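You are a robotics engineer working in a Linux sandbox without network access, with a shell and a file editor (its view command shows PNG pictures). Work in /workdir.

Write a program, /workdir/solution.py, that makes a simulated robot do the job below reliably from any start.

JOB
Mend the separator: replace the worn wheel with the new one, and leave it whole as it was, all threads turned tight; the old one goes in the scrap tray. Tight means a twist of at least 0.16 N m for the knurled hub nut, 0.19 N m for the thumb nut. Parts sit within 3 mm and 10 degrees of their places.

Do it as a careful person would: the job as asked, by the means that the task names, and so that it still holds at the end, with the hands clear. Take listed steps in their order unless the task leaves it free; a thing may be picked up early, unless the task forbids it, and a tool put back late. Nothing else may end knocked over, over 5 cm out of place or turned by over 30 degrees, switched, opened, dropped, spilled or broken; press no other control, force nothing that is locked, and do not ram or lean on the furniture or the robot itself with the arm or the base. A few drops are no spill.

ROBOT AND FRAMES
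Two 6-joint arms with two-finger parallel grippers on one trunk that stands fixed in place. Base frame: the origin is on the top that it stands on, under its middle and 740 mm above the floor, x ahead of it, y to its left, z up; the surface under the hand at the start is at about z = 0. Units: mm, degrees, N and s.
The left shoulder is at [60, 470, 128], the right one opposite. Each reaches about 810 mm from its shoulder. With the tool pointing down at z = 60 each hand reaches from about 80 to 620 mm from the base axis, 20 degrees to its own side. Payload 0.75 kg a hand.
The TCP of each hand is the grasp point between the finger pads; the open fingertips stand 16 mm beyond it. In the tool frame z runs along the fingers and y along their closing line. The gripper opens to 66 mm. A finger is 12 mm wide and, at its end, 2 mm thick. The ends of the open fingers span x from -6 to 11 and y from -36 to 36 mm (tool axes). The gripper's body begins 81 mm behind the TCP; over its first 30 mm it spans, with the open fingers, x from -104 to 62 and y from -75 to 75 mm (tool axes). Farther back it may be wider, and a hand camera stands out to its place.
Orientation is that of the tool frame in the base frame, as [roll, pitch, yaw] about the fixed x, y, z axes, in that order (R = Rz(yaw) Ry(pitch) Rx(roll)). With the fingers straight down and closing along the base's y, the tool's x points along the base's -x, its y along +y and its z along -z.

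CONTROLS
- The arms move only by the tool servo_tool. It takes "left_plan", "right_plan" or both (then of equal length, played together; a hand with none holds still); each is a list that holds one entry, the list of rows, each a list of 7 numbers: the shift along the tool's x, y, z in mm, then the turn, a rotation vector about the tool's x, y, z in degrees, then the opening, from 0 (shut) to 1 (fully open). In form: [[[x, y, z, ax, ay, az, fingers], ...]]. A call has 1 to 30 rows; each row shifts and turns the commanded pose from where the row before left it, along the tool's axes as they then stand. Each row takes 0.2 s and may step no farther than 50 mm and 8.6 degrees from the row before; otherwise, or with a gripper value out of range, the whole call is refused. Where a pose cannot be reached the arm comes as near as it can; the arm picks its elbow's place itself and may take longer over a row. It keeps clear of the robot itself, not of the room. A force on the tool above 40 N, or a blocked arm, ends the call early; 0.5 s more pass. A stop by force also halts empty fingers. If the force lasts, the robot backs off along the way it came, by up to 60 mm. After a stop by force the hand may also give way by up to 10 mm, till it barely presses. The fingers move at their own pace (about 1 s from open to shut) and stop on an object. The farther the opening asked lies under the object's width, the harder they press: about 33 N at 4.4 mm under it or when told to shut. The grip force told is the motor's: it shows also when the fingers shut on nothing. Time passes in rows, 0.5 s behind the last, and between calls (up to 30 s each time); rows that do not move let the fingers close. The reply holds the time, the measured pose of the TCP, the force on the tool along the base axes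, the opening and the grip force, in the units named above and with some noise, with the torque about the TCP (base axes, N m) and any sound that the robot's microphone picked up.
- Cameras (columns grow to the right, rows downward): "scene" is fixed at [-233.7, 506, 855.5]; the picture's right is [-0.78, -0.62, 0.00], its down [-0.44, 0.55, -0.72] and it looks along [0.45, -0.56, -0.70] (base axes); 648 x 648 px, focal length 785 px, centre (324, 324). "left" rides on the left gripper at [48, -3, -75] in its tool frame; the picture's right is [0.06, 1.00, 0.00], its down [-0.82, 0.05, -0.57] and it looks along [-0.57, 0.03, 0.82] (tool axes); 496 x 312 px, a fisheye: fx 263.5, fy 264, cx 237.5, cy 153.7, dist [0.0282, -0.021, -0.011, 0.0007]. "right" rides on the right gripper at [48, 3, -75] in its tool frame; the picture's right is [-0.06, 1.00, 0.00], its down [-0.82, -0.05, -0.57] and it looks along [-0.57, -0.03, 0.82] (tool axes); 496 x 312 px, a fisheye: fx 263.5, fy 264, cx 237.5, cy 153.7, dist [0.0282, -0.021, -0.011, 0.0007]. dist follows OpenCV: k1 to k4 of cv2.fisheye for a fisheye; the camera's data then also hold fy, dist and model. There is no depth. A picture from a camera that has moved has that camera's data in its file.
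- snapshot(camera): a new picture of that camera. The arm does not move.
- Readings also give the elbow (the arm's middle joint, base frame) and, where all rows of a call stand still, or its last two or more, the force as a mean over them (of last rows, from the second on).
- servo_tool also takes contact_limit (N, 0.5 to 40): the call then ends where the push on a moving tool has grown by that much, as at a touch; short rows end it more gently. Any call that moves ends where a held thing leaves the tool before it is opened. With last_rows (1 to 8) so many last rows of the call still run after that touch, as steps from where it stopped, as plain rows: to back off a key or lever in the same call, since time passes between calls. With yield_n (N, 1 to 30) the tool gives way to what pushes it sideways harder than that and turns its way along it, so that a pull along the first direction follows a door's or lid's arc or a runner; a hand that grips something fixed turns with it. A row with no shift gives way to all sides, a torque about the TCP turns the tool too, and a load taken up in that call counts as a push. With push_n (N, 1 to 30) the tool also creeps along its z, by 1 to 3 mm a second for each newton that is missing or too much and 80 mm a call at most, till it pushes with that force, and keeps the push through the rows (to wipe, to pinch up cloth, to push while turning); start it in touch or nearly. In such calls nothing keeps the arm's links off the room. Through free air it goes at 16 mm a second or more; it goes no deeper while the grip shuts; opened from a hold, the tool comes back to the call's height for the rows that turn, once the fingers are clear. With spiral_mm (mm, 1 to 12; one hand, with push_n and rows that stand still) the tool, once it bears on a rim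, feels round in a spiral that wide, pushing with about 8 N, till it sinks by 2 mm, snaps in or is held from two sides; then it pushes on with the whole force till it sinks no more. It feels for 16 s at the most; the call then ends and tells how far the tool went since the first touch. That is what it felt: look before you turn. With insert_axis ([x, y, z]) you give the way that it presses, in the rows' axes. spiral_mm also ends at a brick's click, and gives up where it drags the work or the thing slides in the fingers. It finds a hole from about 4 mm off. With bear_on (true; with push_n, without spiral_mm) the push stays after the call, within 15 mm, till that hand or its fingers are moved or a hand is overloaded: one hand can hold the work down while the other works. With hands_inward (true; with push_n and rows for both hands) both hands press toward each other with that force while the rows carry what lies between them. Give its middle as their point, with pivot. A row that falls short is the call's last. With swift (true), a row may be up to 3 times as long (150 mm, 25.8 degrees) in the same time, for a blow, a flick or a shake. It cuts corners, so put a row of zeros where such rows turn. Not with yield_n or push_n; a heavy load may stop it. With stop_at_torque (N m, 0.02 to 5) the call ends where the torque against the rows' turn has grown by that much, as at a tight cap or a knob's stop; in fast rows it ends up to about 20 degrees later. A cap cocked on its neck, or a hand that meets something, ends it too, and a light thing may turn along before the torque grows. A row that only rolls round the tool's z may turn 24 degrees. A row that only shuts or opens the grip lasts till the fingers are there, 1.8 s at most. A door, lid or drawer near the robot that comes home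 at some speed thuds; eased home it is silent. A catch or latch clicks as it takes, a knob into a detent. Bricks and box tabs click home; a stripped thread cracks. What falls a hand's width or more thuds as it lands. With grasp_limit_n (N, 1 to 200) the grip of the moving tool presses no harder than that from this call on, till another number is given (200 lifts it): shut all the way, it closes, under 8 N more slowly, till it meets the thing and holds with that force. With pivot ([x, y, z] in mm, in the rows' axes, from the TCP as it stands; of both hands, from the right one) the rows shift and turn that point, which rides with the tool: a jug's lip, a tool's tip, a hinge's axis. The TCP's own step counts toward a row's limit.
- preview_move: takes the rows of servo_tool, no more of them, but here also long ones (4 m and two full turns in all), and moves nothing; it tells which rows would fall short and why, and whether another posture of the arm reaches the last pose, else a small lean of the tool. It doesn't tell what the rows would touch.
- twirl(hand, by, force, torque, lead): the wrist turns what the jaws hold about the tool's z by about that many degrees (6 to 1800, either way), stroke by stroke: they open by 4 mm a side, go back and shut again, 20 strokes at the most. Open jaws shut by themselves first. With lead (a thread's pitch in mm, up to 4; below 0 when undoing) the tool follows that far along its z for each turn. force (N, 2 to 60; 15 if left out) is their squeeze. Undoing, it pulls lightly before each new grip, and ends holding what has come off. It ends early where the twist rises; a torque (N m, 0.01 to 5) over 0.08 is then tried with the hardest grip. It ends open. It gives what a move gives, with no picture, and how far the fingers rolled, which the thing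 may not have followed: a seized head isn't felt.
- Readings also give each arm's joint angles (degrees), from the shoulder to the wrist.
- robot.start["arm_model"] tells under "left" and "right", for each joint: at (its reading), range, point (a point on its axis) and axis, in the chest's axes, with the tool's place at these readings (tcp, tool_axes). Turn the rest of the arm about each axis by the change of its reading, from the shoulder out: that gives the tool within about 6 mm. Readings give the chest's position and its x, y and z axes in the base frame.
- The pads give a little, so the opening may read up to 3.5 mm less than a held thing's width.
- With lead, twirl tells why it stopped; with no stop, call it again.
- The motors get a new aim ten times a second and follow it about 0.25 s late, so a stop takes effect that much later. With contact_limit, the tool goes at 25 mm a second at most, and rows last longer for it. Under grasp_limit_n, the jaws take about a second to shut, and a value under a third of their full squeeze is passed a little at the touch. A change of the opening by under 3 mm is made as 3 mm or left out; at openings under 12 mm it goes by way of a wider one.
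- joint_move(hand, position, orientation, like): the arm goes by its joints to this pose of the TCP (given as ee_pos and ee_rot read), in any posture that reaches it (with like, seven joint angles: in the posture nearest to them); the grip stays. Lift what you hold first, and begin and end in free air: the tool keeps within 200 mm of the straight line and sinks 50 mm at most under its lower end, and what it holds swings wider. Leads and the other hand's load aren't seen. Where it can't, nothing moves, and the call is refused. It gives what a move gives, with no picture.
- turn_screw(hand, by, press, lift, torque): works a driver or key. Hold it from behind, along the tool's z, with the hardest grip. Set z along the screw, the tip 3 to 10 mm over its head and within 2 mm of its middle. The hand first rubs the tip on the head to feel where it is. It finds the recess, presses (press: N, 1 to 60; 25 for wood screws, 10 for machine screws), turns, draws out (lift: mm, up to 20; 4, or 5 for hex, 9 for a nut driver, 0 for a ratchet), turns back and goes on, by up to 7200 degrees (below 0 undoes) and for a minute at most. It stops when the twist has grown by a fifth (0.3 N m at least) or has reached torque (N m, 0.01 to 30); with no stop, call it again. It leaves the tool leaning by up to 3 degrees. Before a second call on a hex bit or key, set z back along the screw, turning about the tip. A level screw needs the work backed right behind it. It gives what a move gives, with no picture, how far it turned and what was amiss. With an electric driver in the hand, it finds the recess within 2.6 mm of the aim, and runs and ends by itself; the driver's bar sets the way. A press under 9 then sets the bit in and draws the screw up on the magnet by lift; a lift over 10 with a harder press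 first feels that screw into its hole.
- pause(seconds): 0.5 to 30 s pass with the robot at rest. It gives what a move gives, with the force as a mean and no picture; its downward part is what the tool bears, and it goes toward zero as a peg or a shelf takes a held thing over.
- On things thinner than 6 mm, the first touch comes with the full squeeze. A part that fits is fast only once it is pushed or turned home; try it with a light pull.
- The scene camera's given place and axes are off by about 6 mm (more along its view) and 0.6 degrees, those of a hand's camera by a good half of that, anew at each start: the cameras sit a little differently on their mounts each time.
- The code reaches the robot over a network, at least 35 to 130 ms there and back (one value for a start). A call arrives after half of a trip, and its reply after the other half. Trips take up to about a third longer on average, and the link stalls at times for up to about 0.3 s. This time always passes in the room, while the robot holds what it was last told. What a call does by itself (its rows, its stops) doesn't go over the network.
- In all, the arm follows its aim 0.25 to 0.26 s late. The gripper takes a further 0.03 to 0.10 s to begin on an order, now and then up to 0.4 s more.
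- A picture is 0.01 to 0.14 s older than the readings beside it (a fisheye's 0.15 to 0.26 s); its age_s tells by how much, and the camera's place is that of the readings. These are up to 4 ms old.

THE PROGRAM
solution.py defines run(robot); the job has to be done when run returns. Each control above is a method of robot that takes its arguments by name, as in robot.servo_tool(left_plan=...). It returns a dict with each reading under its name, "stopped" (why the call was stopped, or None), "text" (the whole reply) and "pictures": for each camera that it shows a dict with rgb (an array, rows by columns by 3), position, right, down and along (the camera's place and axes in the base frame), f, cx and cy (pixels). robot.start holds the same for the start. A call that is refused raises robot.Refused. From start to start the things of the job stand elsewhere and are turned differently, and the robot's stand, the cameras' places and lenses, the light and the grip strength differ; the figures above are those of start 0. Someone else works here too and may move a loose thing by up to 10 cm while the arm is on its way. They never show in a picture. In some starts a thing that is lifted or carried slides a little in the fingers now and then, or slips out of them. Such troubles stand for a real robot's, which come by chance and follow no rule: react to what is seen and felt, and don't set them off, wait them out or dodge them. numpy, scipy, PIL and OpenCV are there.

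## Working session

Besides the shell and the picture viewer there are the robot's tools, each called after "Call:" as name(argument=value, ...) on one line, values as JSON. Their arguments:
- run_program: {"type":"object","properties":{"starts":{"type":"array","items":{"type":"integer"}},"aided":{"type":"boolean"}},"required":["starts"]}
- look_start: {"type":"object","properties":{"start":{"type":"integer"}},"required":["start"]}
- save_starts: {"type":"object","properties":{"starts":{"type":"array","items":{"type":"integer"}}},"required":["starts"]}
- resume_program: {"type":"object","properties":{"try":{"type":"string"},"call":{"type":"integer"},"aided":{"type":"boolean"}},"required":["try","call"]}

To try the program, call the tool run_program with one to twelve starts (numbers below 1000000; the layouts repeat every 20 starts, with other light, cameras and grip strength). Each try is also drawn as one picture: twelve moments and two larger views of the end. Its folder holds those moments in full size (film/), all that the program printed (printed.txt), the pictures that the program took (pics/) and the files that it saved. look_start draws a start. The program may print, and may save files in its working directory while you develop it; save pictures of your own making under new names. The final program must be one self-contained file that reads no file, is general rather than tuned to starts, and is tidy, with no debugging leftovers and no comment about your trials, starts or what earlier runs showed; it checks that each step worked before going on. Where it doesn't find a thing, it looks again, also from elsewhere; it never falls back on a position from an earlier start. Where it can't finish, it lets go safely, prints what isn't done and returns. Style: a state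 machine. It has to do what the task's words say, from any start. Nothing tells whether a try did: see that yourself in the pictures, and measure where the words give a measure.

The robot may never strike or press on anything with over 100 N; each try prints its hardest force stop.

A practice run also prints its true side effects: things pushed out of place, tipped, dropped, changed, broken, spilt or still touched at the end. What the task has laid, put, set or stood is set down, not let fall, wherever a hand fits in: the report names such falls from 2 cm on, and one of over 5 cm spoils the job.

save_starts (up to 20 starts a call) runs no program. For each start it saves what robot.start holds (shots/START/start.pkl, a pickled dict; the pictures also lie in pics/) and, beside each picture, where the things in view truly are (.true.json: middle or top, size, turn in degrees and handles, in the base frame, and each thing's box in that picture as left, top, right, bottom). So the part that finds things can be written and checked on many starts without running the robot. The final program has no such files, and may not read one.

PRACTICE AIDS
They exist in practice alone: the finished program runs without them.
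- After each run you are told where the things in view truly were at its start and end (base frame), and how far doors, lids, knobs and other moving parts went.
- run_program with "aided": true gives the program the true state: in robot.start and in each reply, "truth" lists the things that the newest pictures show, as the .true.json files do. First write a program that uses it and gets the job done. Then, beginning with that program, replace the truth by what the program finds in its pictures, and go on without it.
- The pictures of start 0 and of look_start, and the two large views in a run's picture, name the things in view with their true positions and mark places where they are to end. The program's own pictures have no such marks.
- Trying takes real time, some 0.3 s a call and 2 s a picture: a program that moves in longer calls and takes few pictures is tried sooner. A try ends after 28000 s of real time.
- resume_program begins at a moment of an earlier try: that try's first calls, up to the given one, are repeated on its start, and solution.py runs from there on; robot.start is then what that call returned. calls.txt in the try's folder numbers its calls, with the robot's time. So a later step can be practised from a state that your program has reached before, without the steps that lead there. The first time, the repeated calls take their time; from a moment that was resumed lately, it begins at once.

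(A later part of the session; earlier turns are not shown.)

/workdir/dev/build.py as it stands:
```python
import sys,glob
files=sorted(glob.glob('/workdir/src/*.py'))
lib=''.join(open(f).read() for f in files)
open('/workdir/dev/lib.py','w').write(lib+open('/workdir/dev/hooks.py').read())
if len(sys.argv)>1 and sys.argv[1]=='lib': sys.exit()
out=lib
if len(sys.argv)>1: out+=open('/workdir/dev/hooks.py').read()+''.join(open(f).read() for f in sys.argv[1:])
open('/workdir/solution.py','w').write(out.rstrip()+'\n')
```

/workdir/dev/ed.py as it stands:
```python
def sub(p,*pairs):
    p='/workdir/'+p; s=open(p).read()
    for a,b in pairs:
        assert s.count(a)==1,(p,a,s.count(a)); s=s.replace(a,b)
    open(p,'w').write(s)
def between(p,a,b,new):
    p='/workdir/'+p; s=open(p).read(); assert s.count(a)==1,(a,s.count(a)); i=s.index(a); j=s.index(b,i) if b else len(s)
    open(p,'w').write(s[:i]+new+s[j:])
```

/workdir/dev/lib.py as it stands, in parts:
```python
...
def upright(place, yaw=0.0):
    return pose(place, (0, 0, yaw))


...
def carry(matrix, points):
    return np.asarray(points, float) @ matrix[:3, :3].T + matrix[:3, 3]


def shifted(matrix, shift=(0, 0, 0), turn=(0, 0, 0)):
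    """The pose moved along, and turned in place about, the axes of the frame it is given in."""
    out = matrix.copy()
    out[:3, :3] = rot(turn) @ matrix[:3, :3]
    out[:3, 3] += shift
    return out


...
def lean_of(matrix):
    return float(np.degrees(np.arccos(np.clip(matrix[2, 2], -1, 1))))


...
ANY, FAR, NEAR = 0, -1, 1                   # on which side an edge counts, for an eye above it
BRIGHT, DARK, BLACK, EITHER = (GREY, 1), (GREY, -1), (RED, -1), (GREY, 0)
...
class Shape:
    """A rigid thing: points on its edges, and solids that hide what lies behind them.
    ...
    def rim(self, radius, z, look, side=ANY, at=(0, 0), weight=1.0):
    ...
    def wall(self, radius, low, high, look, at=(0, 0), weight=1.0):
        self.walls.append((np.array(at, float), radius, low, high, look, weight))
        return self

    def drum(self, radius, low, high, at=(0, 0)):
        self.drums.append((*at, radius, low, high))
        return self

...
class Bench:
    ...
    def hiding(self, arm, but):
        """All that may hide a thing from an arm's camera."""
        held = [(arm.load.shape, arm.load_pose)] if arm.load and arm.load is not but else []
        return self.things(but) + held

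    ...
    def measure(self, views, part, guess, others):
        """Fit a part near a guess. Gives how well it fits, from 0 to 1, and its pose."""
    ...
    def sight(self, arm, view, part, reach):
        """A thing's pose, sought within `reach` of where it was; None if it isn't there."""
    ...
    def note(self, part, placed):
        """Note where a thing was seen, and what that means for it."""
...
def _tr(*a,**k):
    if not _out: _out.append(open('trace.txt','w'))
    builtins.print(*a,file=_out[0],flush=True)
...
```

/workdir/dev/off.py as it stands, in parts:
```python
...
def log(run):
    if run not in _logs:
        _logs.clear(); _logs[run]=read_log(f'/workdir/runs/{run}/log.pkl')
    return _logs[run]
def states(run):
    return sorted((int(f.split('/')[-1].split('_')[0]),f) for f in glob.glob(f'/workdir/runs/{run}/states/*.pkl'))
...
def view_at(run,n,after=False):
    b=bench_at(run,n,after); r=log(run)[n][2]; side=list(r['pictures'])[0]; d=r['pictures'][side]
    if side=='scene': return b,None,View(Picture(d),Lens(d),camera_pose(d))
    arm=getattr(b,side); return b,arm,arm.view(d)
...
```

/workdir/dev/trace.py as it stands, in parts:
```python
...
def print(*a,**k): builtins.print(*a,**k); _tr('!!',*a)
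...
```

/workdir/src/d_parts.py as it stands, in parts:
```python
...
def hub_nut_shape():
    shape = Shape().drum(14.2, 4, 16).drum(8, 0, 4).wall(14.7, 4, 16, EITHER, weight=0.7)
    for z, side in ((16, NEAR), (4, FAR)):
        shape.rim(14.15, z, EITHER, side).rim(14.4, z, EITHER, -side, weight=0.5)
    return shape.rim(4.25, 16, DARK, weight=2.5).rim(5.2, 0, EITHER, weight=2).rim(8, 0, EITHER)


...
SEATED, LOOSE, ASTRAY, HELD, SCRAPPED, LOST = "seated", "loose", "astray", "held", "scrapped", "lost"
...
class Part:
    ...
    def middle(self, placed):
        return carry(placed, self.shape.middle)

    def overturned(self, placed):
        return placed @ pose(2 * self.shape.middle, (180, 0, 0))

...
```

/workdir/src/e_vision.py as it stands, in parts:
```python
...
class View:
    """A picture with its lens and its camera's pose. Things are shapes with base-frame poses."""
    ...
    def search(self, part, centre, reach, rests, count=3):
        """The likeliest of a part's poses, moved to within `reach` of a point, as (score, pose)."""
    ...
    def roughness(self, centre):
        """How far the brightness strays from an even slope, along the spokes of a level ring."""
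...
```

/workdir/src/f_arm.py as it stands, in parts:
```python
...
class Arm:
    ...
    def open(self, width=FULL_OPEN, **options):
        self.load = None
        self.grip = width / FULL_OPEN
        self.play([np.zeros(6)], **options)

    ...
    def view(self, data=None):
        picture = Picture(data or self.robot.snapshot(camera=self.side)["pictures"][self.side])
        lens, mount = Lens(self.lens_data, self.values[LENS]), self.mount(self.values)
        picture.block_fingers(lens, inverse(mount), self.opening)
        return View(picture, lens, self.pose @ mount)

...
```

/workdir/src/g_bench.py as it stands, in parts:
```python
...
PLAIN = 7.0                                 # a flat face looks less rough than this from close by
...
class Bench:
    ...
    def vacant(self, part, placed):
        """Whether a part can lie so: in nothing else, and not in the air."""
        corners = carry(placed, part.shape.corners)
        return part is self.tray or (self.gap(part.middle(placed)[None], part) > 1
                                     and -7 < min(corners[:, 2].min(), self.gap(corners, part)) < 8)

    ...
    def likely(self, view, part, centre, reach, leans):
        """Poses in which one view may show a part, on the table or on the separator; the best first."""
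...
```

```bash
cd /workdir
cat > dev/flip.py <<'E'

# ---- dev: turn the parked hub nut over behind the program's back
DEV_TROUBLES=12
_start=int(os.getcwd().split('start')[-1]); _stage=[0 if _start%3 else 9]
def _sym():
    shape = Shape().drum(14.2, 0, 16).wall(14.7, 0, 16, EITHER, weight=0.7)
    for z, side in ((16, NEAR), (0, FAR)):
        shape.rim(4.25, z, DARK, weight=2.5).rim(14.15, z, EITHER, side); shape.rim(14.4, z, EITHER, -side, weight=0.5)
    return shape
def BEFORE(job,name):
    p=job.part
    if name!='fetch' or p.name!='hub nut': return None
    if _stage[0]==0:
        _stage[0]=1; p.plain_top=False; p.shape=_sym(); job.bench.note(p,p.overturned(p.pose)); print('FLIP begins'); return job.choose
    if _stage[0]==1 and p.where==LOOSE:
        _stage[0]=2; p.plain_top=True; p.shape=hub_nut_shape(); print('FLIP done')
        if _start%3==2: p.where=LOST; return job.choose
    if _stage[0]==2 and 60<lean_of(p.pose)<120 and _start%2:
        _stage[0]=3; p.where=LOST; print('LOST on its side'); return job.choose
_rough=View.roughness
def _r(v,c):
    out=_rough(v,c); _tr(f'   roughness {out:.1f}'); return out
View.roughness=_r
E
python3 dev/build.py lib; (dev/py dev/plan_test.py > /tmp/p.txt 2>&1 &
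cat > /tmp/h7.py <<'E'
from off import *
import re,glob
# the new hub nut model and the side test on logged close views
R=[]
for run in sorted(r.split('/')[1] for r in glob.glob('runs/01[47]_*')):
    try: lines=open(f'runs/{run}/trace.txt').readlines()
    except: continue
    for l in lines:
        m=re.search(r'(sight) \[(\d+)\] \w+ hub nut -> \[([^\]]*)\] T.*t(\d+) sup',l)
        if m and (int(m[4])>170 or int(m[4])<10):
            P=[float(x) for x in m[3].split(',')]
            if P[4]>8: continue
            b,a,v=view_at(run,int(m[2])); p=b.stack[1]; out=[]
            for T in (upright(P[:3]),p.overturned(upright(P[:3]))):
                p.pose=shifted(T,(3,-2,0)); p.where=LOOSE; S=b.sight(a,v,p,20)
                out.append(None if S is None else (round(lean_of(S)),(p.middle(S)-p.middle(T)).round(1).tolist(),round(b.measure([v],p,S,b.hiding(a,p))[0],2)))
            print(run,m[2],m[4],out,flush=True)
E
timeout 560 dev/py /tmp/h7.py; wait); cat /tmp/p.txt
```

```text
014_start10 219 0 [(0, [-0.1, -0.1, 0.2], np.float64(0.83)), (0, [-0.1, -0.7, 0.3], np.float64(0.81))]
014_start10 283 0 [(0, [-0.0, 0.1, 0.1], np.float64(0.9)), (0, [0.9, -0.4, 0.1], np.float64(0.91))]
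014_start12 230 0 [(0, [-0.2, 0.1, 0.5], np.float64(0.93)), (0, [-0.7, -0.9, 0.8], np.float64(0.95))]
014_start12 322 0 [(0, [0.2, 0.1, 0.5], np.float64(0.86)), (0, [0.9, -0.2, 1.1], np.float64(0.88))]
014_start14 229 0 [(0, [-0.2, -0.0, 0.5], np.float64(0.82)), None]
014_start14 305 0 [(0, [0.0, -0.0, -0.1], np.float64(0.89)), (0, [0.7, -0.1, 0.3], np.float64(0.89))]
014_start16 181 0 [(0, [-0.0, -0.0, -0.0], np.float64(0.9)), None]
014_start16 257 0 [(0, [-0.1, 0.1, -0.0], np.float64(0.9)), (0, [1.1, 0.0, 0.3], np.float64(0.9))]
014_start17 253 0 [(0, [-0.2, 0.2, 0.2], np.float64(0.87)), None]
014_start17 348 0 [(0, [0.2, 0.1, 0.4], np.float64(0.84)), (0, [0.7, -0.2, 0.6], np.float64(0.82))]
014_start19 220 0 [(0, [-0.0, -0.0, -0.2], np.float64(0.81)), (0, [-0.4, -0.8, -0.1], np.float64(0.81))]
014_start19 344 0 [(0, [0.1, 0.0, -0.1], np.float64(0.84)), (0, [0.4, -0.7, 0.0], np.float64(0.85))]
014_start2 183 0 [(0, [-0.0, -0.1, 0.0], np.float64(0.9)), None]
014_start2 252 0 [(0, [-0.1, -0.1, 0.1], np.float64(0.84)), (0, [-0.1, -0.5, 0.8], np.float64(0.87))]
014_start3 192 0 [(0, [-0.0, -0.1, 0.0], np.float64(0.89)), None]
014_start3 260 0 [(0, [-0.3, -0.2, 0.5], np.float64(0.88)), (0, [-0.3, -0.7, 1.0], np.float64(0.88))]
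014_start3 275 0 [(0, [-0.1, 0.1, -0.1], np.float64(0.91)), (0, [-0.1, -0.5, 1.0], np.float64(0.87))]
014_start4 293 0 [(0, [-0.2, -0.1, 0.4], np.float64(0.85)), (0, [-0.1, -1.0, 0.8], np.float64(0.84))]
014_start6 192 0 [(0, [-0.1, 0.1, 0.2], np.float64(0.85)), (0, [-0.2, 0.6, 1.1], np.float64(0.86))]
014_start6 306 0 [(0, [0.2, 0.2, 0.4], np.float64(0.83)), (0, [0.7, 0.2, 1.2], np.float64(0.84))]
014_start7 191 0 [(0, [-0.1, 0.0, -0.0], np.float64(0.87)), (0, [0.3, -0.6, -0.3], np.float64(0.87))]
014_start7 268 0 [(0, [0.0, 0.2, 0.1], np.float64(0.94)), (0, [1.1, -0.7, 0.1], np.float64(0.92))]
014_start8 209 0 [(0, [-0.1, -0.2, 0.1], np.float64(0.92)), None]
014_start8 275 0 [(0, [-0.2, -0.2, 0.4], np.float64(0.84)), None]
017_start60 191 0 [(0, [-0.0, 0.3, 0.5], np.float64(0.82)), None]
017_start60 286 0 [(0, [0.3, -0.1, 0.4], np.float64(0.82)), (0, [0.4, -0.4, 0.8], np.float64(0.84))]
017_start60 342 0 [(0, [0.0, -0.1, -0.4], np.float64(0.9)), None]
017_start60 356 0 [(0, [-0.4, -0.0, -1.1], np.float64(0.83)), (0, [-0.2, -0.3, -1.6], np.float64(0.88))]
017_start60 360 0 [(0, [0.0, 0.4, 0.8], np.float64(0.94)), None]
017_start60 389 0 [(0, [-0.1, 0.2, 0.4], np.float64(0.95)), (0, [0.2, 0.5, 1.0], np.float64(0.95))]
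017_start60 391 0 [(0, [-0.0, 0.3, 0.4], np.float64(0.9)), (0, [0.4, 0.7, 1.1], np.float64(0.89))]
017_start61 220 0 [(0, [-0.0, 0.3, -0.6], np.float64(0.96)), None]
017_start61 344 0 [(0, [0.0, 0.0, -0.3], np.float64(0.78)), None]
017_start62 201 0 [(0, [0.0, 0.2, 0.2], np.float64(0.89)), (0, [0.6, -0.9, 0.3], np.float64(0.89))]
017_start62 350 0 [(0, [-0.0, -0.1, 0.1], np.float64(0.88)), None]
017_start63 186 0 [(0, [-0.0, 0.3, 0.4], np.float64(0.85)), None]
017_start63 297 0 [(0, [0.3, -0.1, 0.5], np.float64(0.85)), (0, [0.4, -0.6, 0.5], np.float64(0.85))]
017_start64 233 0 [(0, [0.0, 0.1, 0.1], np.float64(0.87)), (0, [0.4, -0.4, 0.1], np.float64(0.9))]
017_start64 410 0 [(0, [0.1, -0.1, 0.0], np.float64(0.86)), None]
017_start65 227 0 [(0, [-0.2, 0.1, 0.1], np.float64(0.91)), (0, [-0.7, -0.1, 0.9], np.float64(0.91))]
017_start65 387 0 [(0, [0.1, 0.1, 0.1], np.float64(0.85)), (0, [0.6, 0.3, 0.1], np.float64(0.83))]
017_start66 206 0 [(0, [-0.0, -0.0, 0.0], np.float64(0.82)), (0, [0.1, -0.6, -0.0], np.float64(0.83))]
017_start66 327 0 [(0, [-0.0, 0.1, -0.2], np.float64(0.9)), (0, [0.9, -0.5, 0.1], np.float64(0.9))]
017_start66 369 0 [(0, [0.3, 0.2, 0.6], np.float64(0.85)), (0, [1.0, 0.3, 1.1], np.float64(0.86))]
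017_start67 210 0 [(0, [-0.0, -0.1, -0.2], np.float64(0.92)), (0, [0.5, -1.0, -0.2], np.float64(0.91))]
017_start67 380 0 [(0, [0.1, -0.3, 0.3], np.float64(0.89)), None]
017_start67 419 0 [(0, [0.1, 0.0, 0.2], np.float64(0.88)), (0, [0.7, -0.8, 0.6], np.float64(0.89))]
017_start67 431 0 [(0, [0.1, 0.0, 0.1], np.float64(0.84)), (0, [0.4, -0.5, 0.8], np.float64(0.85))]
017_start67 433 0 [(0, [0.1, 0.1, 0.2], np.float64(0.88)), (0, [1.2, -0.6, 0.0], np.float64(0.9))]
017_start68 353 0 [(0, [-0.1, 0.1, 0.1], np.float64(0.94)), (0, [-0.5, -1.0, -0.2], np.float64(0.93))]
017_start68 375 0 [(0, [0.0, 0.0, -0.1], np.float64(0.91)), (0, [-0.6, -1.2, -0.3], np.float64(0.89))]
017_start69 221 0 [(0, [0.0, 0.1, 0.1], np.float64(0.89)), (0, [0.3, -0.8, -0.3], np.float64(0.87))]
017_start69 360 0 [(0, [0.1, -0.2, 0.1], np.float64(0.88)), None]
017_start70 235 0 [(0, [0.0, 0.1, 0.1], np.float64(0.86)), (0, [0.4, -0.7, 0.4], np.float64(0.88))]
017_start70 386 0 [(0, [0.1, -0.0, -0.1], np.float64(0.89)), (0, [1.3, 0.1, 1.6], np.float64(0.88))]
017_start70 415 180 [(180, [0.5, -0.7, -0.0], np.float64(0.85)), (180, [0.5, -0.7, -0.2], np.float64(0.82))]
017_start70 440 177 [(177, [-0.1, -0.7, -0.7], np.float64(0.79)), (177, [-0.1, -0.7, -0.6], np.float64(0.79))]
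017_start70 442 177 [(178, [-0.3, -0.6, -0.7], np.float64(0.8)), (177, [-0.4, -0.8, -0.9], np.float64(0.82))]
017_start70 469 179 [(176, [-0.1, -0.6, -0.6], np.float64(0.73)), (177, [-0.1, -0.4, -0.5], np.float64(0.75))]
017_start70 471 179 [(178, [0.2, -0.8, -0.4], np.float64(0.78)), (177, [0.3, -1.0, -0.6], np.float64(0.79))]
017_start70 489 178 [(177, [0.0, -0.2, -0.3], np.float64(0.71)), (177, [0.1, -0.2, -0.2], np.float64(0.68))]
017_start70 491 178 [(178, [-0.4, -0.5, -0.4], np.float64(0.86)), (178, [-0.5, -0.6, -0.6], np.float64(0.82))]
017_start70 516 179 [(178, [-0.2, -0.4, -0.2], np.float64(0.75)), (177, [-0.2, -0.6, -0.2], np.float64(0.73))]
017_start70 518 179 [(178, [0.3, -0.9, -0.7], np.float64(0.77)), (178, [0.3, -0.9, -0.8], np.float64(0.8))]
017_start70 545 180 [(177, [-0.3, -0.8, -0.5], np.float64(0.81)), (178, [-0.3, -0.7, -0.3], np.float64(0.78))]
017_start71 230 0 [(0, [-0.2, 0.1, 0.3], np.float64(0.89)), (0, [-0.8, -0.4, 1.0], np.float64(0.89))]
017_start71 364 0 [(0, [-0.2, 0.0, 0.5], np.float64(0.82)), (0, [-0.8, -0.6, 1.3], np.float64(0.86))]
0 loose [-120   40]l [-100  100]l [-200   80]l [-120  -20]l [-60 140]l ok 17s
1 loose [-120   40]l [-120  -20]l [-140  120]l [-180   40]l [-120  -80]l ok 14s
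2 loose [-120   40]l [-120  100]l [-200   80]l [-60 140]l [-120  160]l ok 17s
3 loose [-120   60]l [-100  120]l [-220   80]l [-120  -60]l [-40 140]l ok 17s
4 astray r t0->[-120   20]l [-120  100]l [-180   60]l [-180  -60]l [-60 140]l [-120  160]l ok 18s
5 astray r t0->[-120 -100]l [-120   60]l [-100  120]l [-160  180]l [-120    0]l [-40 140]l ok 21s
6 astray l t0->[-120   40]l [-100  120]l [-120  -40]l [-220   40]l [-160  140]l [-40 140]l ok 18s
7 loose [-120    0]l [-80 140]l [-220   40]l [-120  -60]l [  0 140]l ok 13s
8 astray r t0->[-120   20]l [-120  100]l [-180   60]l [-180  -60]l [-60 140]l [-120  160]l ok 17s
9 astray r t0->[-120   20]l [-120  100]l [-180   60]l [-180  -60]l [-60 140]l [-120  160]l ok 15s
10 astray r t0->[-120   20]l [-120  100]l [-180   60]l [-180  -60]l [-60 140]l [-120  160]l ok 16s
11 astray r t0->[-120   20]l [-120  100]l [-180   60]l [-180  -60]l [-60 140]l [-120  160]l ok 17s
12 astray r t0->[-120   20]l [-120  100]l [-180   60]l [-180  -60]l [-60 140]l [-120  160]l ok 15s
13 astray r t0->[-120   20]l [-100  100]l [-160   80]l [-160  180]l [-120  -60]l [-40 140]l ok 14s
14 astray r t0->[-120   20]l [-120  100]l [-180   60]l [-180  -60]l [-60 140]l [-120  160]l ok 18s
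15 astray l t9->[-119   59]l [-80 140]l [-160  120]l [ -80 -140]l [-140  180]l [  0 140]l ok 21s
16 astray l t0->[-120   60]l [-80 140]l [-160  120]l [ -80 -140]l [-140  180]l [  0 140]l ok 20s
17 astray r t0->[-120   20]l [-120  100]l [-180   60]l [-180  -60]l [-60 140]l [-120  160]l ok 14s
18 loose [-120   80]l [-80 140]l [-200  120]l [-120  -60]l [  0 140]l ok 13s
19 astray r t0->[-120   20]l [-120  100]l [-180   60]l [-180  -60]l [-60 140]l [-120  160]l ok 16s
```

```bash
cd /workdir && dev/py - <<'E'
from ed import *
between('src/g_bench.py','    def sight(self, arm, view, part, reach):','    def likely(self','''    def sight(self, arm, view, part, reach):
        """A thing's pose, sought within `reach` of where it was; None if it isn't there."""
        last = part.overturned(part.pose) if part.plain_top and lean_of(part.pose) > 165 else part.pose
        middle = part.middle(last) * (1, 1, 0)
        turns = np.arange(-30, 31, 6) if part.period == 180 or lean_of(last) > 20 else (0,)
        rests = [upright((0, 0, 0), turn) @ shifted(last, -middle) for turn in turns]
        for _, guess in view.search(part, middle, reach, rests):
            if self.vacant(part, guess):
                support, placed = self.measure([view], part, guess, self.hiding(arm, part))
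                if support > 0.6:
                    top = carry(placed, 2 * part.shape.middle)
                    wrong_way = part.plain_top and lean_of(placed) < 15 and view.roughness(top) > PLAIN
                    return part.overturned(placed) if wrong_way else placed
        return None

''')
E
python3 dev/build.py lib; sed -i "s/runs\/01\[47\]_\*/runs\/017_start[67][01]/" /tmp/h7.py; timeout 560 dev/py /tmp/h7.py
```

```text
017_start60 191 0 [(0, [-0.0, 0.3, 0.5], np.float64(0.82)), (0, [-0.0, 0.3, 0.5], np.float64(0.82))]
017_start60 286 0 [(0, [0.3, -0.1, 0.4], np.float64(0.82)), (0, [0.3, -0.1, 0.4], np.float64(0.82))]
017_start60 342 0 [(0, [0.0, -0.1, -0.4], np.float64(0.9)), (0, [0.0, -0.1, -0.4], np.float64(0.9))]
017_start60 356 0 [(0, [-0.4, -0.0, -1.1], np.float64(0.83)), (0, [-0.4, -0.0, -1.1], np.float64(0.83))]
017_start60 360 0 [(0, [0.0, 0.4, 0.8], np.float64(0.94)), (0, [0.0, 0.4, 0.8], np.float64(0.94))]
017_start60 389 0 [(0, [-0.1, 0.2, 0.4], np.float64(0.95)), (0, [-0.1, 0.2, 0.4], np.float64(0.95))]
017_start60 391 0 [(0, [-0.0, 0.3, 0.4], np.float64(0.9)), (0, [-0.0, 0.3, 0.4], np.float64(0.9))]
017_start61 220 0 [(0, [-0.0, 0.3, -0.6], np.float64(0.96)), (0, [-0.0, 0.3, -0.6], np.float64(0.96))]
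017_start61 344 0 [(0, [0.0, 0.0, -0.3], np.float64(0.78)), (0, [0.0, 0.0, -0.3], np.float64(0.78))]
017_start70 235 0 [(0, [0.0, 0.1, 0.1], np.float64(0.86)), (0, [0.0, 0.1, 0.1], np.float64(0.86))]
017_start70 386 0 [(0, [0.1, -0.0, -0.1], np.float64(0.89)), (0, [0.1, -0.0, -0.1], np.float64(0.89))]
017_start70 415 180 [(180, [-0.1, 0.2, 0.5], np.float64(0.84)), (180, [-0.1, 0.2, 0.5], np.float64(0.84))]
017_start70 440 177 [(180, [0.1, 0.0, 0.0], np.float64(0.78)), (180, [0.1, 0.0, 0.0], np.float64(0.78))]
017_start70 442 177 [(180, [0.2, 0.1, 0.4], np.float64(0.8)), (180, [0.2, 0.1, 0.4], np.float64(0.8))]
017_start70 469 179 [(180, [0.0, 0.0, -0.2], np.float64(0.74)), (180, [0.0, 0.0, -0.2], np.float64(0.74))]
017_start70 471 179 [(180, [0.0, 0.2, 0.5], np.float64(0.81)), (180, [0.0, 0.2, 0.5], np.float64(0.81))]
017_start70 489 178 [(180, [0.1, -0.0, -0.1], np.float64(0.73)), (180, [0.1, -0.0, -0.1], np.float64(0.73))]
017_start70 491 178 [(180, [0.2, 0.1, 0.5], np.float64(0.85)), (180, [0.2, 0.1, 0.5], np.float64(0.85))]
017_start70 516 179 [(180, [0.0, 0.0, 0.0], np.float64(0.75)), (180, [0.0, 0.0, 0.0], np.float64(0.75))]
017_start70 518 179 [(180, [0.1, 0.2, 0.4], np.float64(0.78)), (180, [0.1, 0.2, 0.4], np.float64(0.78))]
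017_start70 545 180 [(180, [-0.0, -0.0, -0.3], np.float64(0.81)), (180, [-0.0, -0.0, -0.3], np.float64(0.81))]
017_start71 230 0 [(0, [-0.2, 0.1, 0.3], np.float64(0.89)), (0, [-0.2, 0.1, 0.3], np.float64(0.89))]
017_start71 364 0 [(0, [-0.2, 0.0, 0.5], np.float64(0.82)), (0, [-0.2, 0.0, 0.5], np.float64(0.82))]
```

```bash
cd /workdir && python3 dev/build.py dev/flip.py dev/trace.py && python3 -c "import ast;ast.parse(open('solution.py').read())"
```

```text
(no output)
```

Call:
run_program(starts=[72,73,74,75,76,77,78,79,80,81,82,83], aided=true)

```text
start 72: the program ran to its end; ended at 1269 s after 605 calls; force stops 0; side effects: none; picture: runs/018_start72/film.png
truly, at the start (base frame, mm): new wheel middle [286.0, -115.0, 11.0], turned 164.0 degrees; wheel guard middle [330.0, 60.0, 125.0], turned -90.0 degrees; thumb nut middle [330.0, 112.0, 125.0], turned -90.0 degrees; thumb nut middle [330.0, 8.0, 125.0], turned -90.0 degrees; worn wheel middle [330.0, 60.0, 61.0], turned -90.0 degrees; scrap tray top [340.0, 320.0, 3.0], turned -90.0 degrees; scrap tray middle [340.0, 320.0, 15.0], turned -90.0 degrees; leaflet middle [596.0, 127.0, 133.0], turned -95.0 degrees
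truly, at the end (base frame, mm): new wheel middle [330.0, 60.0, 61.0], turned -90.0 degrees; spacer collar middle [330.0, 60.0, 78.0], turned -88.0 degrees; wheel guard middle [330.0, 61.0, 124.0], turned -91.0 degrees; thumb nut middle [330.0, 112.0, 125.0], turned 143.0 degrees; thumb nut middle [330.0, 8.0, 125.0], turned 91.0 degrees; worn wheel middle [335.0, 319.0, 15.0], turned -25.0 degrees; scrap tray top [340.0, 320.0, 3.0], turned -90.0 degrees; scrap tray middle [340.0, 320.0, 15.0], turned -90.0 degrees; clamp ring middle [285.0, 710.0, 7.0], turned -90.0 degrees; grip housing middle [390.0, 730.0, 53.0], turned -90.0 degrees
put_on: the right thumb nut has slipped out of the fingers
The separator is mended.
END t 1269.4 cpu 96

start 73: the program ran to its end; ended at 1523 s after 652 calls; force stops 0; side effects: none; picture: runs/018_start73/film.png
truly, at the start (base frame, mm): new wheel middle [377.0, -129.0, 11.0], turned 119.0 degrees; spacer collar middle [280.0, 60.0, 78.0], turned -90.0 degrees; wheel guard middle [280.0, 60.0, 125.0], turned -90.0 degrees; knurled hub nut middle [280.0, 60.0, 91.0], turned -90.0 degrees; thumb nut middle [280.0, 112.0, 125.0], turned -90.0 degrees; thumb nut middle [280.0, 8.0, 125.0], turned -90.0 degrees; worn wheel middle [280.0, 60.0, 61.0], turned -90.0 degrees; scrap tray top [290.0, 320.0, 3.0], turned -90.0 degrees; scrap tray middle [290.0, 320.0, 15.0], turned -90.0 degrees; leaflet middle [543.0, -74.0, 133.0], turned -91.0 degrees
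truly, at the end (base frame, mm): new wheel middle [280.0, 60.0, 61.0], turned -92.0 degrees; spacer collar middle [280.0, 60.0, 78.0], turned -82.0 degrees; wheel guard middle [280.0, 61.0, 124.0], turned -90.0 degrees; knurled hub nut middle [280.0, 60.0, 91.0], turned -78.0 degrees; thumb nut middle [280.0, 112.0, 125.0], turned 123.0 degrees; thumb nut middle [280.0, 8.0, 125.0], turned -109.0 degrees; worn wheel middle [289.0, 316.0, 15.0], turned -23.0 degrees; scrap tray top [290.0, 320.0, 3.0], turned -90.0 degrees; scrap tray middle [290.0, 320.0, 15.0], turned -90.0 degrees; grip housing middle [340.0, 730.0, 53.0], turned -90.0 degrees; clamp ring middle [235.0, 710.0, 7.0], turned -90.0 degrees
FLIP begins
fetch: the fingers missed the hub nut
park: something is in the way of the hub nut at [121. 296.]
park: something is in the way of the hub nut at [147.  53.]
park: something is in the way of the hub nut at [ 59. 302.]
park: something is in the way of the hub nut at [161. 236.]
FLIP done
The separator is mended.
END t 1523.0 cpu 188

start 74: the program ran to its end; ended at 1525 s after 690 calls; force stops 0; side effects: none; picture: runs/018_start74/film.png
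truly, at the start (base frame, mm): new wheel middle [283.0, -118.0, 11.0], turned -139.0 degrees; spacer collar middle [330.0, 60.0, 78.0], turned -90.0 degrees; wheel guard middle [330.0, 60.0, 125.0], turned -90.0 degrees; thumb nut middle [330.0, 112.0, 125.0], turned -90.0 degrees; thumb nut middle [330.0, 8.0, 125.0], turned -90.0 degrees; worn wheel middle [330.0, 60.0, 61.0], turned -90.0 degrees; scrap tray top [340.0, 320.0, 3.0], turned -90.0 degrees; scrap tray middle [340.0, 320.0, 15.0], turned -90.0 degrees; leaflet middle [571.0, 15.0, 133.0], turned -77.0 degrees
truly, at the end (base frame, mm): new wheel middle [330.0, 60.0, 61.0], turned -88.0 degrees; spacer collar middle [330.0, 60.0, 78.0], turned -56.0 degrees; wheel guard middle [330.0, 59.0, 124.0], turned -90.0 degrees; thumb nut middle [330.0, 112.0, 125.0], turned 144.0 degrees; thumb nut middle [330.0, 8.0, 125.0], turned 166.0 degrees; worn wheel middle [338.0, 317.0, 15.0], turned -24.0 degrees; scrap tray top [340.0, 320.0, 3.0], turned -90.0 degrees; scrap tray middle [340.0, 320.0, 15.0], turned -90.0 degrees; grip housing middle [390.0, 730.0, 53.0], turned -90.0 degrees; clamp ring middle [285.0, 710.0, 7.0], turned -90.0 degrees
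press_home: the new wheel stops above its seat
FLIP begins
FLIP done
The separator is mended.
END t 1525.2 cpu 134

start 75: the program ran to its end; ended at 1127 s after 514 calls; force stops 0; side effects: none; picture: runs/018_start75/film.png
truly, at the start (base frame, mm): new wheel middle [243.0, 193.0, 11.0], turned -20.0 degrees; wheel guard middle [230.0, 60.0, 125.0], turned -90.0 degrees; thumb nut middle [230.0, 112.0, 125.0], turned -90.0 degrees; thumb nut middle [230.0, 8.0, 125.0], turned -90.0 degrees; worn wheel middle [230.0, 60.0, 61.0], turned -90.0 degrees; scrap tray top [240.0, 320.0, 3.0], turned -90.0 degrees; scrap tray middle [240.0, 320.0, 15.0], turned -90.0 degrees; grip housing middle [290.0, 730.0, 53.0], turned -90.0 degrees; clamp ring middle [185.0, 710.0, 7.0], turned -90.0 degrees
truly, at the end (base frame, mm): new wheel middle [230.0, 60.0, 61.0], turned -90.0 degrees; wheel guard middle [230.0, 60.0, 124.0], turned -90.0 degrees; thumb nut middle [230.0, 112.0, 125.0], turned 110.0 degrees; thumb nut middle [230.0, 8.0, 125.0], turned 118.0 degrees; worn wheel middle [238.0, 318.0, 15.0], turned -24.0 degrees; scrap tray top [240.0, 320.0, 3.0], turned -90.0 degrees; scrap tray middle [240.0, 320.0, 15.0], turned -90.0 degrees; grip housing middle [290.0, 730.0, 53.0], turned -90.0 degrees; clamp ring middle [185.0, 710.0, 7.0], turned -90.0 degrees; leaflet middle [507.0, 68.0, 133.0], turned -88.0 degrees
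park: the wheel guard has slipped out of the fingers
The separator is mended.
END t 1126.9 cpu 87

start 76: the program ran to its end; ended at 1439 s after 664 calls; force stops 0; side effects: none; picture: runs/018_start76/film.png
truly, at the start (base frame, mm): new wheel middle [156.0, -88.0, 11.0], turned 31.0 degrees; wheel guard middle [230.0, 60.0, 125.0], turned -90.0 degrees; thumb nut middle [230.0, 112.0, 125.0], turned -90.0 degrees; thumb nut middle [230.0, 8.0, 125.0], turned -90.0 degrees; worn wheel middle [230.0, 60.0, 61.0], turned -90.0 degrees; scrap tray top [240.0, 320.0, 3.0], turned -90.0 degrees; scrap tray middle [240.0, 320.0, 15.0], turned -90.0 degrees; leaflet middle [493.0, 149.0, 133.0], turned -82.0 degrees; grip housing middle [290.0, 730.0, 53.0], turned -90.0 degrees; clamp ring middle [185.0, 710.0, 7.0], turned -90.0 degrees
truly, at the end (base frame, mm): new wheel middle [230.0, 60.0, 61.0], turned -92.0 degrees; wheel guard middle [230.0, 60.0, 124.0], turned -90.0 degrees; thumb nut middle [230.0, 112.0, 125.0], turned -133.0 degrees; thumb nut middle [230.0, 8.0, 125.0], turned 28.0 degrees; worn wheel middle [238.0, 319.0, 15.0], turned -23.0 degrees; scrap tray top [240.0, 320.0, 3.0], turned -90.0 degrees; scrap tray middle [240.0, 320.0, 15.0], turned -90.0 degrees; grip housing middle [290.0, 730.0, 53.0], turned -90.0 degrees; leaflet middle [493.0, 149.0, 133.0], turned -82.0 degrees; clamp ring middle [185.0, 710.0, 7.0], turned -90.0 degrees
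FLIP begins
fetch: the right arm can't be calibrated
fetch: the right arm can't be calibrated
FLIP done
put_on: the left thumb nut has slipped out of the fingers
The separator is mended.
END t 1438.5 cpu 149

start 77: the program ran to its end; ended at 1072 s after 414 calls; force stops 0; side effects: sep wheel worn was dropped, not set down; picture: runs/018_start77/film.png
truly, at the start (base frame, mm): new wheel middle [337.0, -144.0, 11.0], turned -71.0 degrees; spacer collar middle [330.0, 60.0, 78.0], turned -90.0 degrees; wheel guard middle [330.0, 60.0, 125.0], turned -90.0 degrees; knurled hub nut middle [330.0, 60.0, 91.0], turned -90.0 degrees; thumb nut middle [330.0, 112.0, 125.0], turned -90.0 degrees; thumb nut middle [330.0, 8.0, 125.0], turned -90.0 degrees; worn wheel middle [330.0, 60.0, 61.0], turned -90.0 degrees; scrap tray top [340.0, 320.0, 3.0], turned -90.0 degrees; scrap tray middle [340.0, 320.0, 15.0], turned -90.0 degrees; leaflet middle [577.0, 135.0, 133.0], turned -83.0 degrees
truly, at the end (base frame, mm): new wheel middle [213.0, 60.0, 11.0], turned 28.0 degrees; spacer collar middle [314.0, 199.0, 6.0], turned 70.0 degrees; wheel guard middle [131.0, 161.0, 13.0], turned -91.0 degrees; knurled hub nut middle [208.0, -15.0, 8.0], turned -91.0 degrees; thumb nut middle [211.0, 141.0, 8.0], turned -145.0 degrees; thumb nut middle [251.0, 199.0, 8.0], turned 179.0 degrees; scrap tray middle [341.0, 333.0, 15.0], turned -98.0 degrees; leaflet middle [577.0, 135.0, 133.0], turned -83.0 degrees
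scrap: the worn wheel has slipped out of the fingers
find: the worn wheel can't be found
find: the worn wheel can't be found
find: the worn wheel can't be found
find: the worn wheel can't be found
Not done: the worn wheel isn't in the scrap tray; the new wheel isn't on its seat; the spacer collar isn't on its seat; the hub nut isn't on its seat; the wheel guard isn't on its seat; the right thumb nut isn't on its seat; the left thumb nut isn't on its seat.
END t 1072.4 cpu 298

start 78: the program ran to its end; ended at 1140 s after 551 calls; force stops 0; side effects: none; picture: runs/018_start78/film.png
truly, at the start (base frame, mm): new wheel middle [174.0, 68.0, 11.0], turned 54.0 degrees; spacer collar middle [330.0, 60.0, 78.0], turned -90.0 degrees; wheel guard middle [330.0, 60.0, 125.0], turned -90.0 degrees; thumb nut middle [330.0, 112.0, 125.0], turned -90.0 degrees; thumb nut middle [330.0, 8.0, 125.0], turned -90.0 degrees; worn wheel middle [330.0, 60.0, 61.0], turned -90.0 degrees; scrap tray top [340.0, 320.0, 3.0], turned -90.0 degrees; scrap tray middle [340.0, 320.0, 15.0], turned -90.0 degrees; leaflet middle [560.0, -48.0, 133.0], turned -96.0 degrees
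truly, at the end (base frame, mm): new wheel middle [330.0, 60.0, 61.0], turned -89.0 degrees; spacer collar middle [330.0, 60.0, 78.0], turned 82.0 degrees; wheel guard middle [329.0, 61.0, 124.0], turned -90.0 degrees; thumb nut middle [330.0, 112.0, 125.0], turned 154.0 degrees; thumb nut middle [330.0, 8.0, 125.0], turned -163.0 degrees; worn wheel middle [337.0, 317.0, 15.0], turned -24.0 degrees; scrap tray top [340.0, 320.0, 3.0], turned -90.0 degrees; scrap tray middle [340.0, 320.0, 15.0], turned -90.0 degrees; clamp ring middle [285.0, 710.0, 7.0], turned -90.0 degrees; grip housing middle [390.0, 730.0, 53.0], turned -90.0 degrees
fetch: the fingers missed the spacer collar
The separator is mended.
END t 1140.2 cpu 77

start 79: the program ran to its end; ended at 1208 s after 451 calls; force stops 0; side effects: none; picture: runs/018_start79/film.png
truly, at the start (base frame, mm): new wheel middle [366.0, -135.0, 11.0], turned 4.0 degrees; wheel guard middle [330.0, 60.0, 125.0], turned -90.0 degrees; thumb nut middle [330.0, 112.0, 125.0], turned -90.0 degrees; thumb nut middle [330.0, 8.0, 125.0], turned -90.0 degrees; worn wheel middle [330.0, 60.0, 61.0], turned -90.0 degrees; scrap tray top [340.0, 320.0, 3.0], turned -90.0 degrees; scrap tray middle [340.0, 320.0, 15.0], turned -90.0 degrees; leaflet middle [576.0, 172.0, 133.0], turned -78.0 degrees
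truly, at the end (base frame, mm): new wheel middle [330.0, 60.0, 61.0], turned -90.0 degrees; spacer collar middle [330.0, 60.0, 78.0], turned -82.0 degrees; wheel guard middle [153.0, 199.0, 13.0], turned -136.0 degrees; knurled hub nut middle [71.0, 98.0, 15.0], turned -136.0 degrees; thumb nut middle [211.0, 137.0, 8.0], turned -136.0 degrees; thumb nut middle [151.0, 99.0, 8.0], turned -46.0 degrees; worn wheel middle [340.0, 317.0, 15.0], turned -23.0 degrees; scrap tray top [340.0, 320.0, 3.0], turned -90.0 degrees; scrap tray middle [340.0, 320.0, 15.0], turned -90.0 degrees; grip housing middle [390.0, 730.0, 53.0], turned -90.0 degrees; clamp ring middle [285.0, 710.0, 7.0], turned -90.0 degrees; leaflet middle [582.0, 177.0, 133.0], turned -77.0 degrees
FLIP begins
FLIP done
LOST on its side
fetch: the fingers missed the hub nut
fetch: no hand gets at the hub nut
fetch: no hand gets at the hub nut
fetch: no hand gets at the hub nut
fetch: no hand gets at the hub nut
Not done: the hub nut isn't on its seat; the wheel guard isn't on its seat; the right thumb nut isn't on its seat; the left thumb nut isn't on its seat.
END t 1207.8 cpu 368

start 80: the program ran to its end; ended at 1516 s after 730 calls; force stops 0; side effects: none; picture: runs/018_start80/film.png
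truly, at the start (base frame, mm): new wheel middle [160.0, -38.0, 11.0], turned -178.0 degrees; spacer collar middle [280.0, 60.0, 78.0], turned -90.0 degrees; wheel guard middle [280.0, 60.0, 125.0], turned -90.0 degrees; knurled hub nut middle [280.0, 60.0, 91.0], turned -90.0 degrees; thumb nut middle [280.0, 112.0, 125.0], turned -90.0 degrees; thumb nut middle [280.0, 8.0, 125.0], turned -90.0 degrees; worn wheel middle [280.0, 60.0, 61.0], turned -90.0 degrees; scrap tray top [290.0, 320.0, 3.0], turned -90.0 degrees; scrap tray middle [290.0, 320.0, 15.0], turned -90.0 degrees; leaflet middle [493.0, 24.0, 133.0], turned -87.0 degrees
truly, at the end (base frame, mm): new wheel middle [280.0, 60.0, 61.0], turned -91.0 degrees; spacer collar middle [280.0, 60.0, 78.0], turned -86.0 degrees; wheel guard middle [280.0, 59.0, 124.0], turned -90.0 degrees; knurled hub nut middle [280.0, 60.0, 91.0], turned -154.0 degrees; thumb nut middle [280.0, 112.0, 125.0], turned 138.0 degrees; thumb nut middle [280.0, 8.0, 125.0], turned 124.0 degrees; worn wheel middle [291.0, 316.0, 15.0], turned -29.0 degrees; scrap tray top [290.0, 320.0, 3.0], turned -90.0 degrees; scrap tray middle [290.0, 320.0, 15.0], turned -90.0 degrees; grip housing middle [340.0, 730.0, 53.0], turned -90.0 degrees; clamp ring middle [235.0, 710.0, 7.0], turned -90.0 degrees
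the new wheel sits badly in the fingers
press_home: the new wheel stops above its seat
the new wheel sits badly in the fingers
the new wheel sits badly in the fingers
FLIP begins
FLIP done
The separator is mended.
END t 1516.4 cpu 131

start 81: the program ran to its end; ended at 1326 s after 611 calls; force stops 0; side effects: none; picture: runs/018_start81/film.png
truly, at the start (base frame, mm): new wheel middle [105.0, 2.0, 11.0], turned 92.0 degrees; spacer collar middle [330.0, 60.0, 78.0], turned -90.0 degrees; wheel guard middle [330.0, 60.0, 125.0], turned -90.0 degrees; knurled hub nut middle [330.0, 60.0, 91.0], turned -90.0 degrees; thumb nut middle [330.0, 112.0, 125.0], turned -90.0 degrees; thumb nut middle [330.0, 8.0, 125.0], turned -90.0 degrees; worn wheel middle [330.0, 60.0, 61.0], turned -90.0 degrees; scrap tray top [340.0, 320.0, 3.0], turned -90.0 degrees; scrap tray middle [340.0, 320.0, 15.0], turned -90.0 degrees; leaflet middle [520.0, -7.0, 133.0], turned -80.0 degrees
truly, at the end (base frame, mm): new wheel middle [330.0, 60.0, 61.0], turned -88.0 degrees; spacer collar middle [330.0, 60.0, 78.0], turned -82.0 degrees; wheel guard middle [330.0, 61.0, 124.0], turned -90.0 degrees; knurled hub nut middle [330.0, 60.0, 91.0], turned 68.0 degrees; thumb nut middle [330.0, 112.0, 125.0], turned 146.0 degrees; thumb nut middle [330.0, 8.0, 125.0], turned 134.0 degrees; worn wheel middle [336.0, 318.0, 15.0], turned -24.0 degrees; scrap tray top [340.0, 320.0, 3.0], turned -90.0 degrees; scrap tray middle [340.0, 320.0, 15.0], turned -90.0 degrees; grip housing middle [390.0, 730.0, 53.0], turned -90.0 degrees; clamp ring middle [285.0, 710.0, 7.0], turned -90.0 degrees
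park: the new wheel has slipped out of the fingers
park: the wheel guard has slipped out of the fingers
the spacer collar sits badly in the fingers
The separator is mended.
END t 1325.5 cpu 147

start 82: the program ran to its end; ended at 1322 s after 653 calls; force stops 0; side effects: none; picture: runs/018_start82/film.png
truly, at the start (base frame, mm): new wheel middle [147.0, 7.0, 11.0], turned -55.0 degrees; spacer collar middle [330.0, 60.0, 78.0], turned -90.0 degrees; wheel guard middle [330.0, 60.0, 125.0], turned -90.0 degrees; thumb nut middle [330.0, 112.0, 125.0], turned -90.0 degrees; thumb nut middle [330.0, 8.0, 125.0], turned -90.0 degrees; worn wheel middle [330.0, 60.0, 61.0], turned -90.0 degrees; scrap tray top [340.0, 320.0, 3.0], turned -90.0 degrees; scrap tray middle [340.0, 320.0, 15.0], turned -90.0 degrees; leaflet middle [545.0, -63.0, 133.0], turned -103.0 degrees
truly, at the end (base frame, mm): new wheel middle [330.0, 60.0, 61.0], turned -92.0 degrees; spacer collar middle [330.0, 60.0, 78.0], turned -87.0 degrees; wheel guard middle [329.0, 61.0, 124.0], turned -90.0 degrees; thumb nut middle [330.0, 112.0, 125.0], turned 151.0 degrees; thumb nut middle [330.0, 8.0, 125.0], turned 132.0 degrees; worn wheel middle [337.0, 319.0, 15.0], turned -23.0 degrees; scrap tray top [340.0, 320.0, 3.0], turned -90.0 degrees; scrap tray middle [340.0, 320.0, 15.0], turned -90.0 degrees; grip housing middle [390.0, 730.0, 53.0], turned -90.0 degrees; clamp ring middle [285.0, 710.0, 7.0], turned -90.0 degrees
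unscrew: the fingers met something above the right thumb nut
FLIP begins
FLIP done
The separator is mended.
END t 1322.0 cpu 116

start 83: the program ran to its end; ended at 1680 s after 718 calls; force stops 0; side effects: none; picture: runs/018_start83/film.png
truly, at the start (base frame, mm): new wheel middle [163.0, 59.0, 11.0], turned 120.0 degrees; spacer collar middle [330.0, 60.0, 78.0], turned -90.0 degrees; wheel guard middle [330.0, 60.0, 125.0], turned -90.0 degrees; knurled hub nut middle [330.0, 60.0, 91.0], turned -90.0 degrees; thumb nut middle [330.0, 112.0, 125.0], turned -90.0 degrees; thumb nut middle [330.0, 8.0, 125.0], turned -90.0 degrees; worn wheel middle [330.0, 60.0, 61.0], turned -90.0 degrees; scrap tray top [340.0, 320.0, 3.0], turned -90.0 degrees; scrap tray middle [340.0, 320.0, 15.0], turned -90.0 degrees; leaflet middle [620.0, 167.0, 133.0], turned -88.0 degrees
truly, at the end (base frame, mm): new wheel middle [330.0, 60.0, 61.0], turned -89.0 degrees; spacer collar middle [330.0, 60.0, 78.0], turned -87.0 degrees; wheel guard middle [329.0, 60.0, 124.0], turned -90.0 degrees; thumb nut middle [330.0, 112.0, 125.0], turned 148.0 degrees; thumb nut middle [330.0, 8.0, 125.0], turned 179.0 degrees; worn wheel middle [341.0, 316.0, 15.0], turned -24.0 degrees; scrap tray top [340.0, 320.0, 3.0], turned -90.0 degrees; scrap tray middle [340.0, 320.0, 15.0], turned -90.0 degrees; grip housing middle [390.0, 730.0, 53.0], turned -90.0 degrees; clamp ring middle [285.0, 710.0, 7.0], turned -90.0 degrees
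the spacer collar sits badly in the fingers
FLIP begins
FLIP done
LOST on its side
fetch: the fingers missed the hub nut
The separator is mended.
END t 1680.4 cpu 287
```

```bash
cd /workdir
grep -n -A14 "== scrap" runs/018_start77/trace.txt | cut -c1-230 | head -50; dev/py - <<'E'
from off import *
L=log('018_start77')
n0=[k for k,f in states('018_start77') if 'scrap' in f][0]
for n in range(n0-1,n0+8):
    name,kw,r=L[n]
    print(n,name,len(kw.get('left_plan',[[]])[0]),r.get('t'),r.get('left_ee_pos'),r.get('left_opening'),r.get('stopped'),[l for l in r.get('text','').splitlines() if 'ound' in l or 'thud' in l])
E
```

```text
144:== scrap [worn wheel] call 243 t 513 cpu 53
145-   [244 servo_tool] stopped in row 19 (left hand): the held thing left the tool; the commanded pose is now the measured one
146-!! scrap: the worn wheel has slipped out of the fingers
147-== recover [worn wheel] call 245 t 519 cpu 53
148-== find [worn wheel] call 247 t 521 cpu 53
149-   likely [249] worn wheel -> [] T[222.,668.]z-2y-88t90  cpu 55
150-   likely [251] worn wheel -> ['[226.9,68.9,27.4,-76.9,91.3]'] T[222.,666.]z-4y-88t90  cpu 58
151-   pinpoint [257] worn wheel [226.9,68.9,27.4,-76.9,91.3] -> None T[222.,666.]z-4y-88t90 ['0.85', '0.86', '0.52', '0.54', '0.29', '0.28', '0.26', '0.28', '0.26', '0.27', '0.24', '0.24', '0.37', '0.25', '0.58', '0.70', '0.75', 
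152-   likely [260] worn wheel -> ['[195.5,84.,25.2,-38.1,83.3]'] T[222.,666.]z-4y-88t90  cpu 76
153-   pinpoint [266] worn wheel [195.5,84.,25.2,-38.1,83.3] -> None T[222.,666.]z-4y-88t90 ['0.84', '0.83', '0.46', '0.48', '0.27', '0.28', '0.28', '0.28', '0.25', '0.27', '0.17', '0.21', '0.39', '0.21', '0.52', '0.63', '0.65', '
154-   likely [269] worn wheel -> [] T[222.,666.]z-4y-88t90  cpu 86
155-   likely [271] worn wheel -> [] T[222.,666.]z-4y-88t90  cpu 88
156-   likely [273] worn wheel -> [] T[222.,666.]z-4y-88t90  cpu 92
157-   likely [275] worn wheel -> [] T[222.,666.]z-4y-88t90  cpu 96
158-   likely [277] worn wheel -> [] T[222.,666.]z-4y-88t90  cpu 99
242 servo_tool 2 509.8 [332.2, 63.4, 79.1] 28.4 None []
243 servo_tool 15 513.4 [331.2, 65.4, 124.9] 27.3 None []
244 servo_tool 19 518.3 [307.2, 154.6, 179.7] 0.0 stopped in row 19 (left hand): the held thing left the tool; the commanded pose is now the measured one []
245 pause 0 519.4 [307.2, 154.6, 179.7] 0.0 None []
246 servo_tool 1 520.3 [306.8, 155.1, 179.7] 11.9 None []
247 servo_tool 2 521.3 [306.8, 155.1, 179.7] 11.9 None []
248 servo_tool 6 523.2 [273.9, 155.9, 221.8] 65.8 None []
249 snapshot 0 None None None None []
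250 servo_tool 16 529.2 [304.0, 183.9, 218.1] 65.8 None []
```

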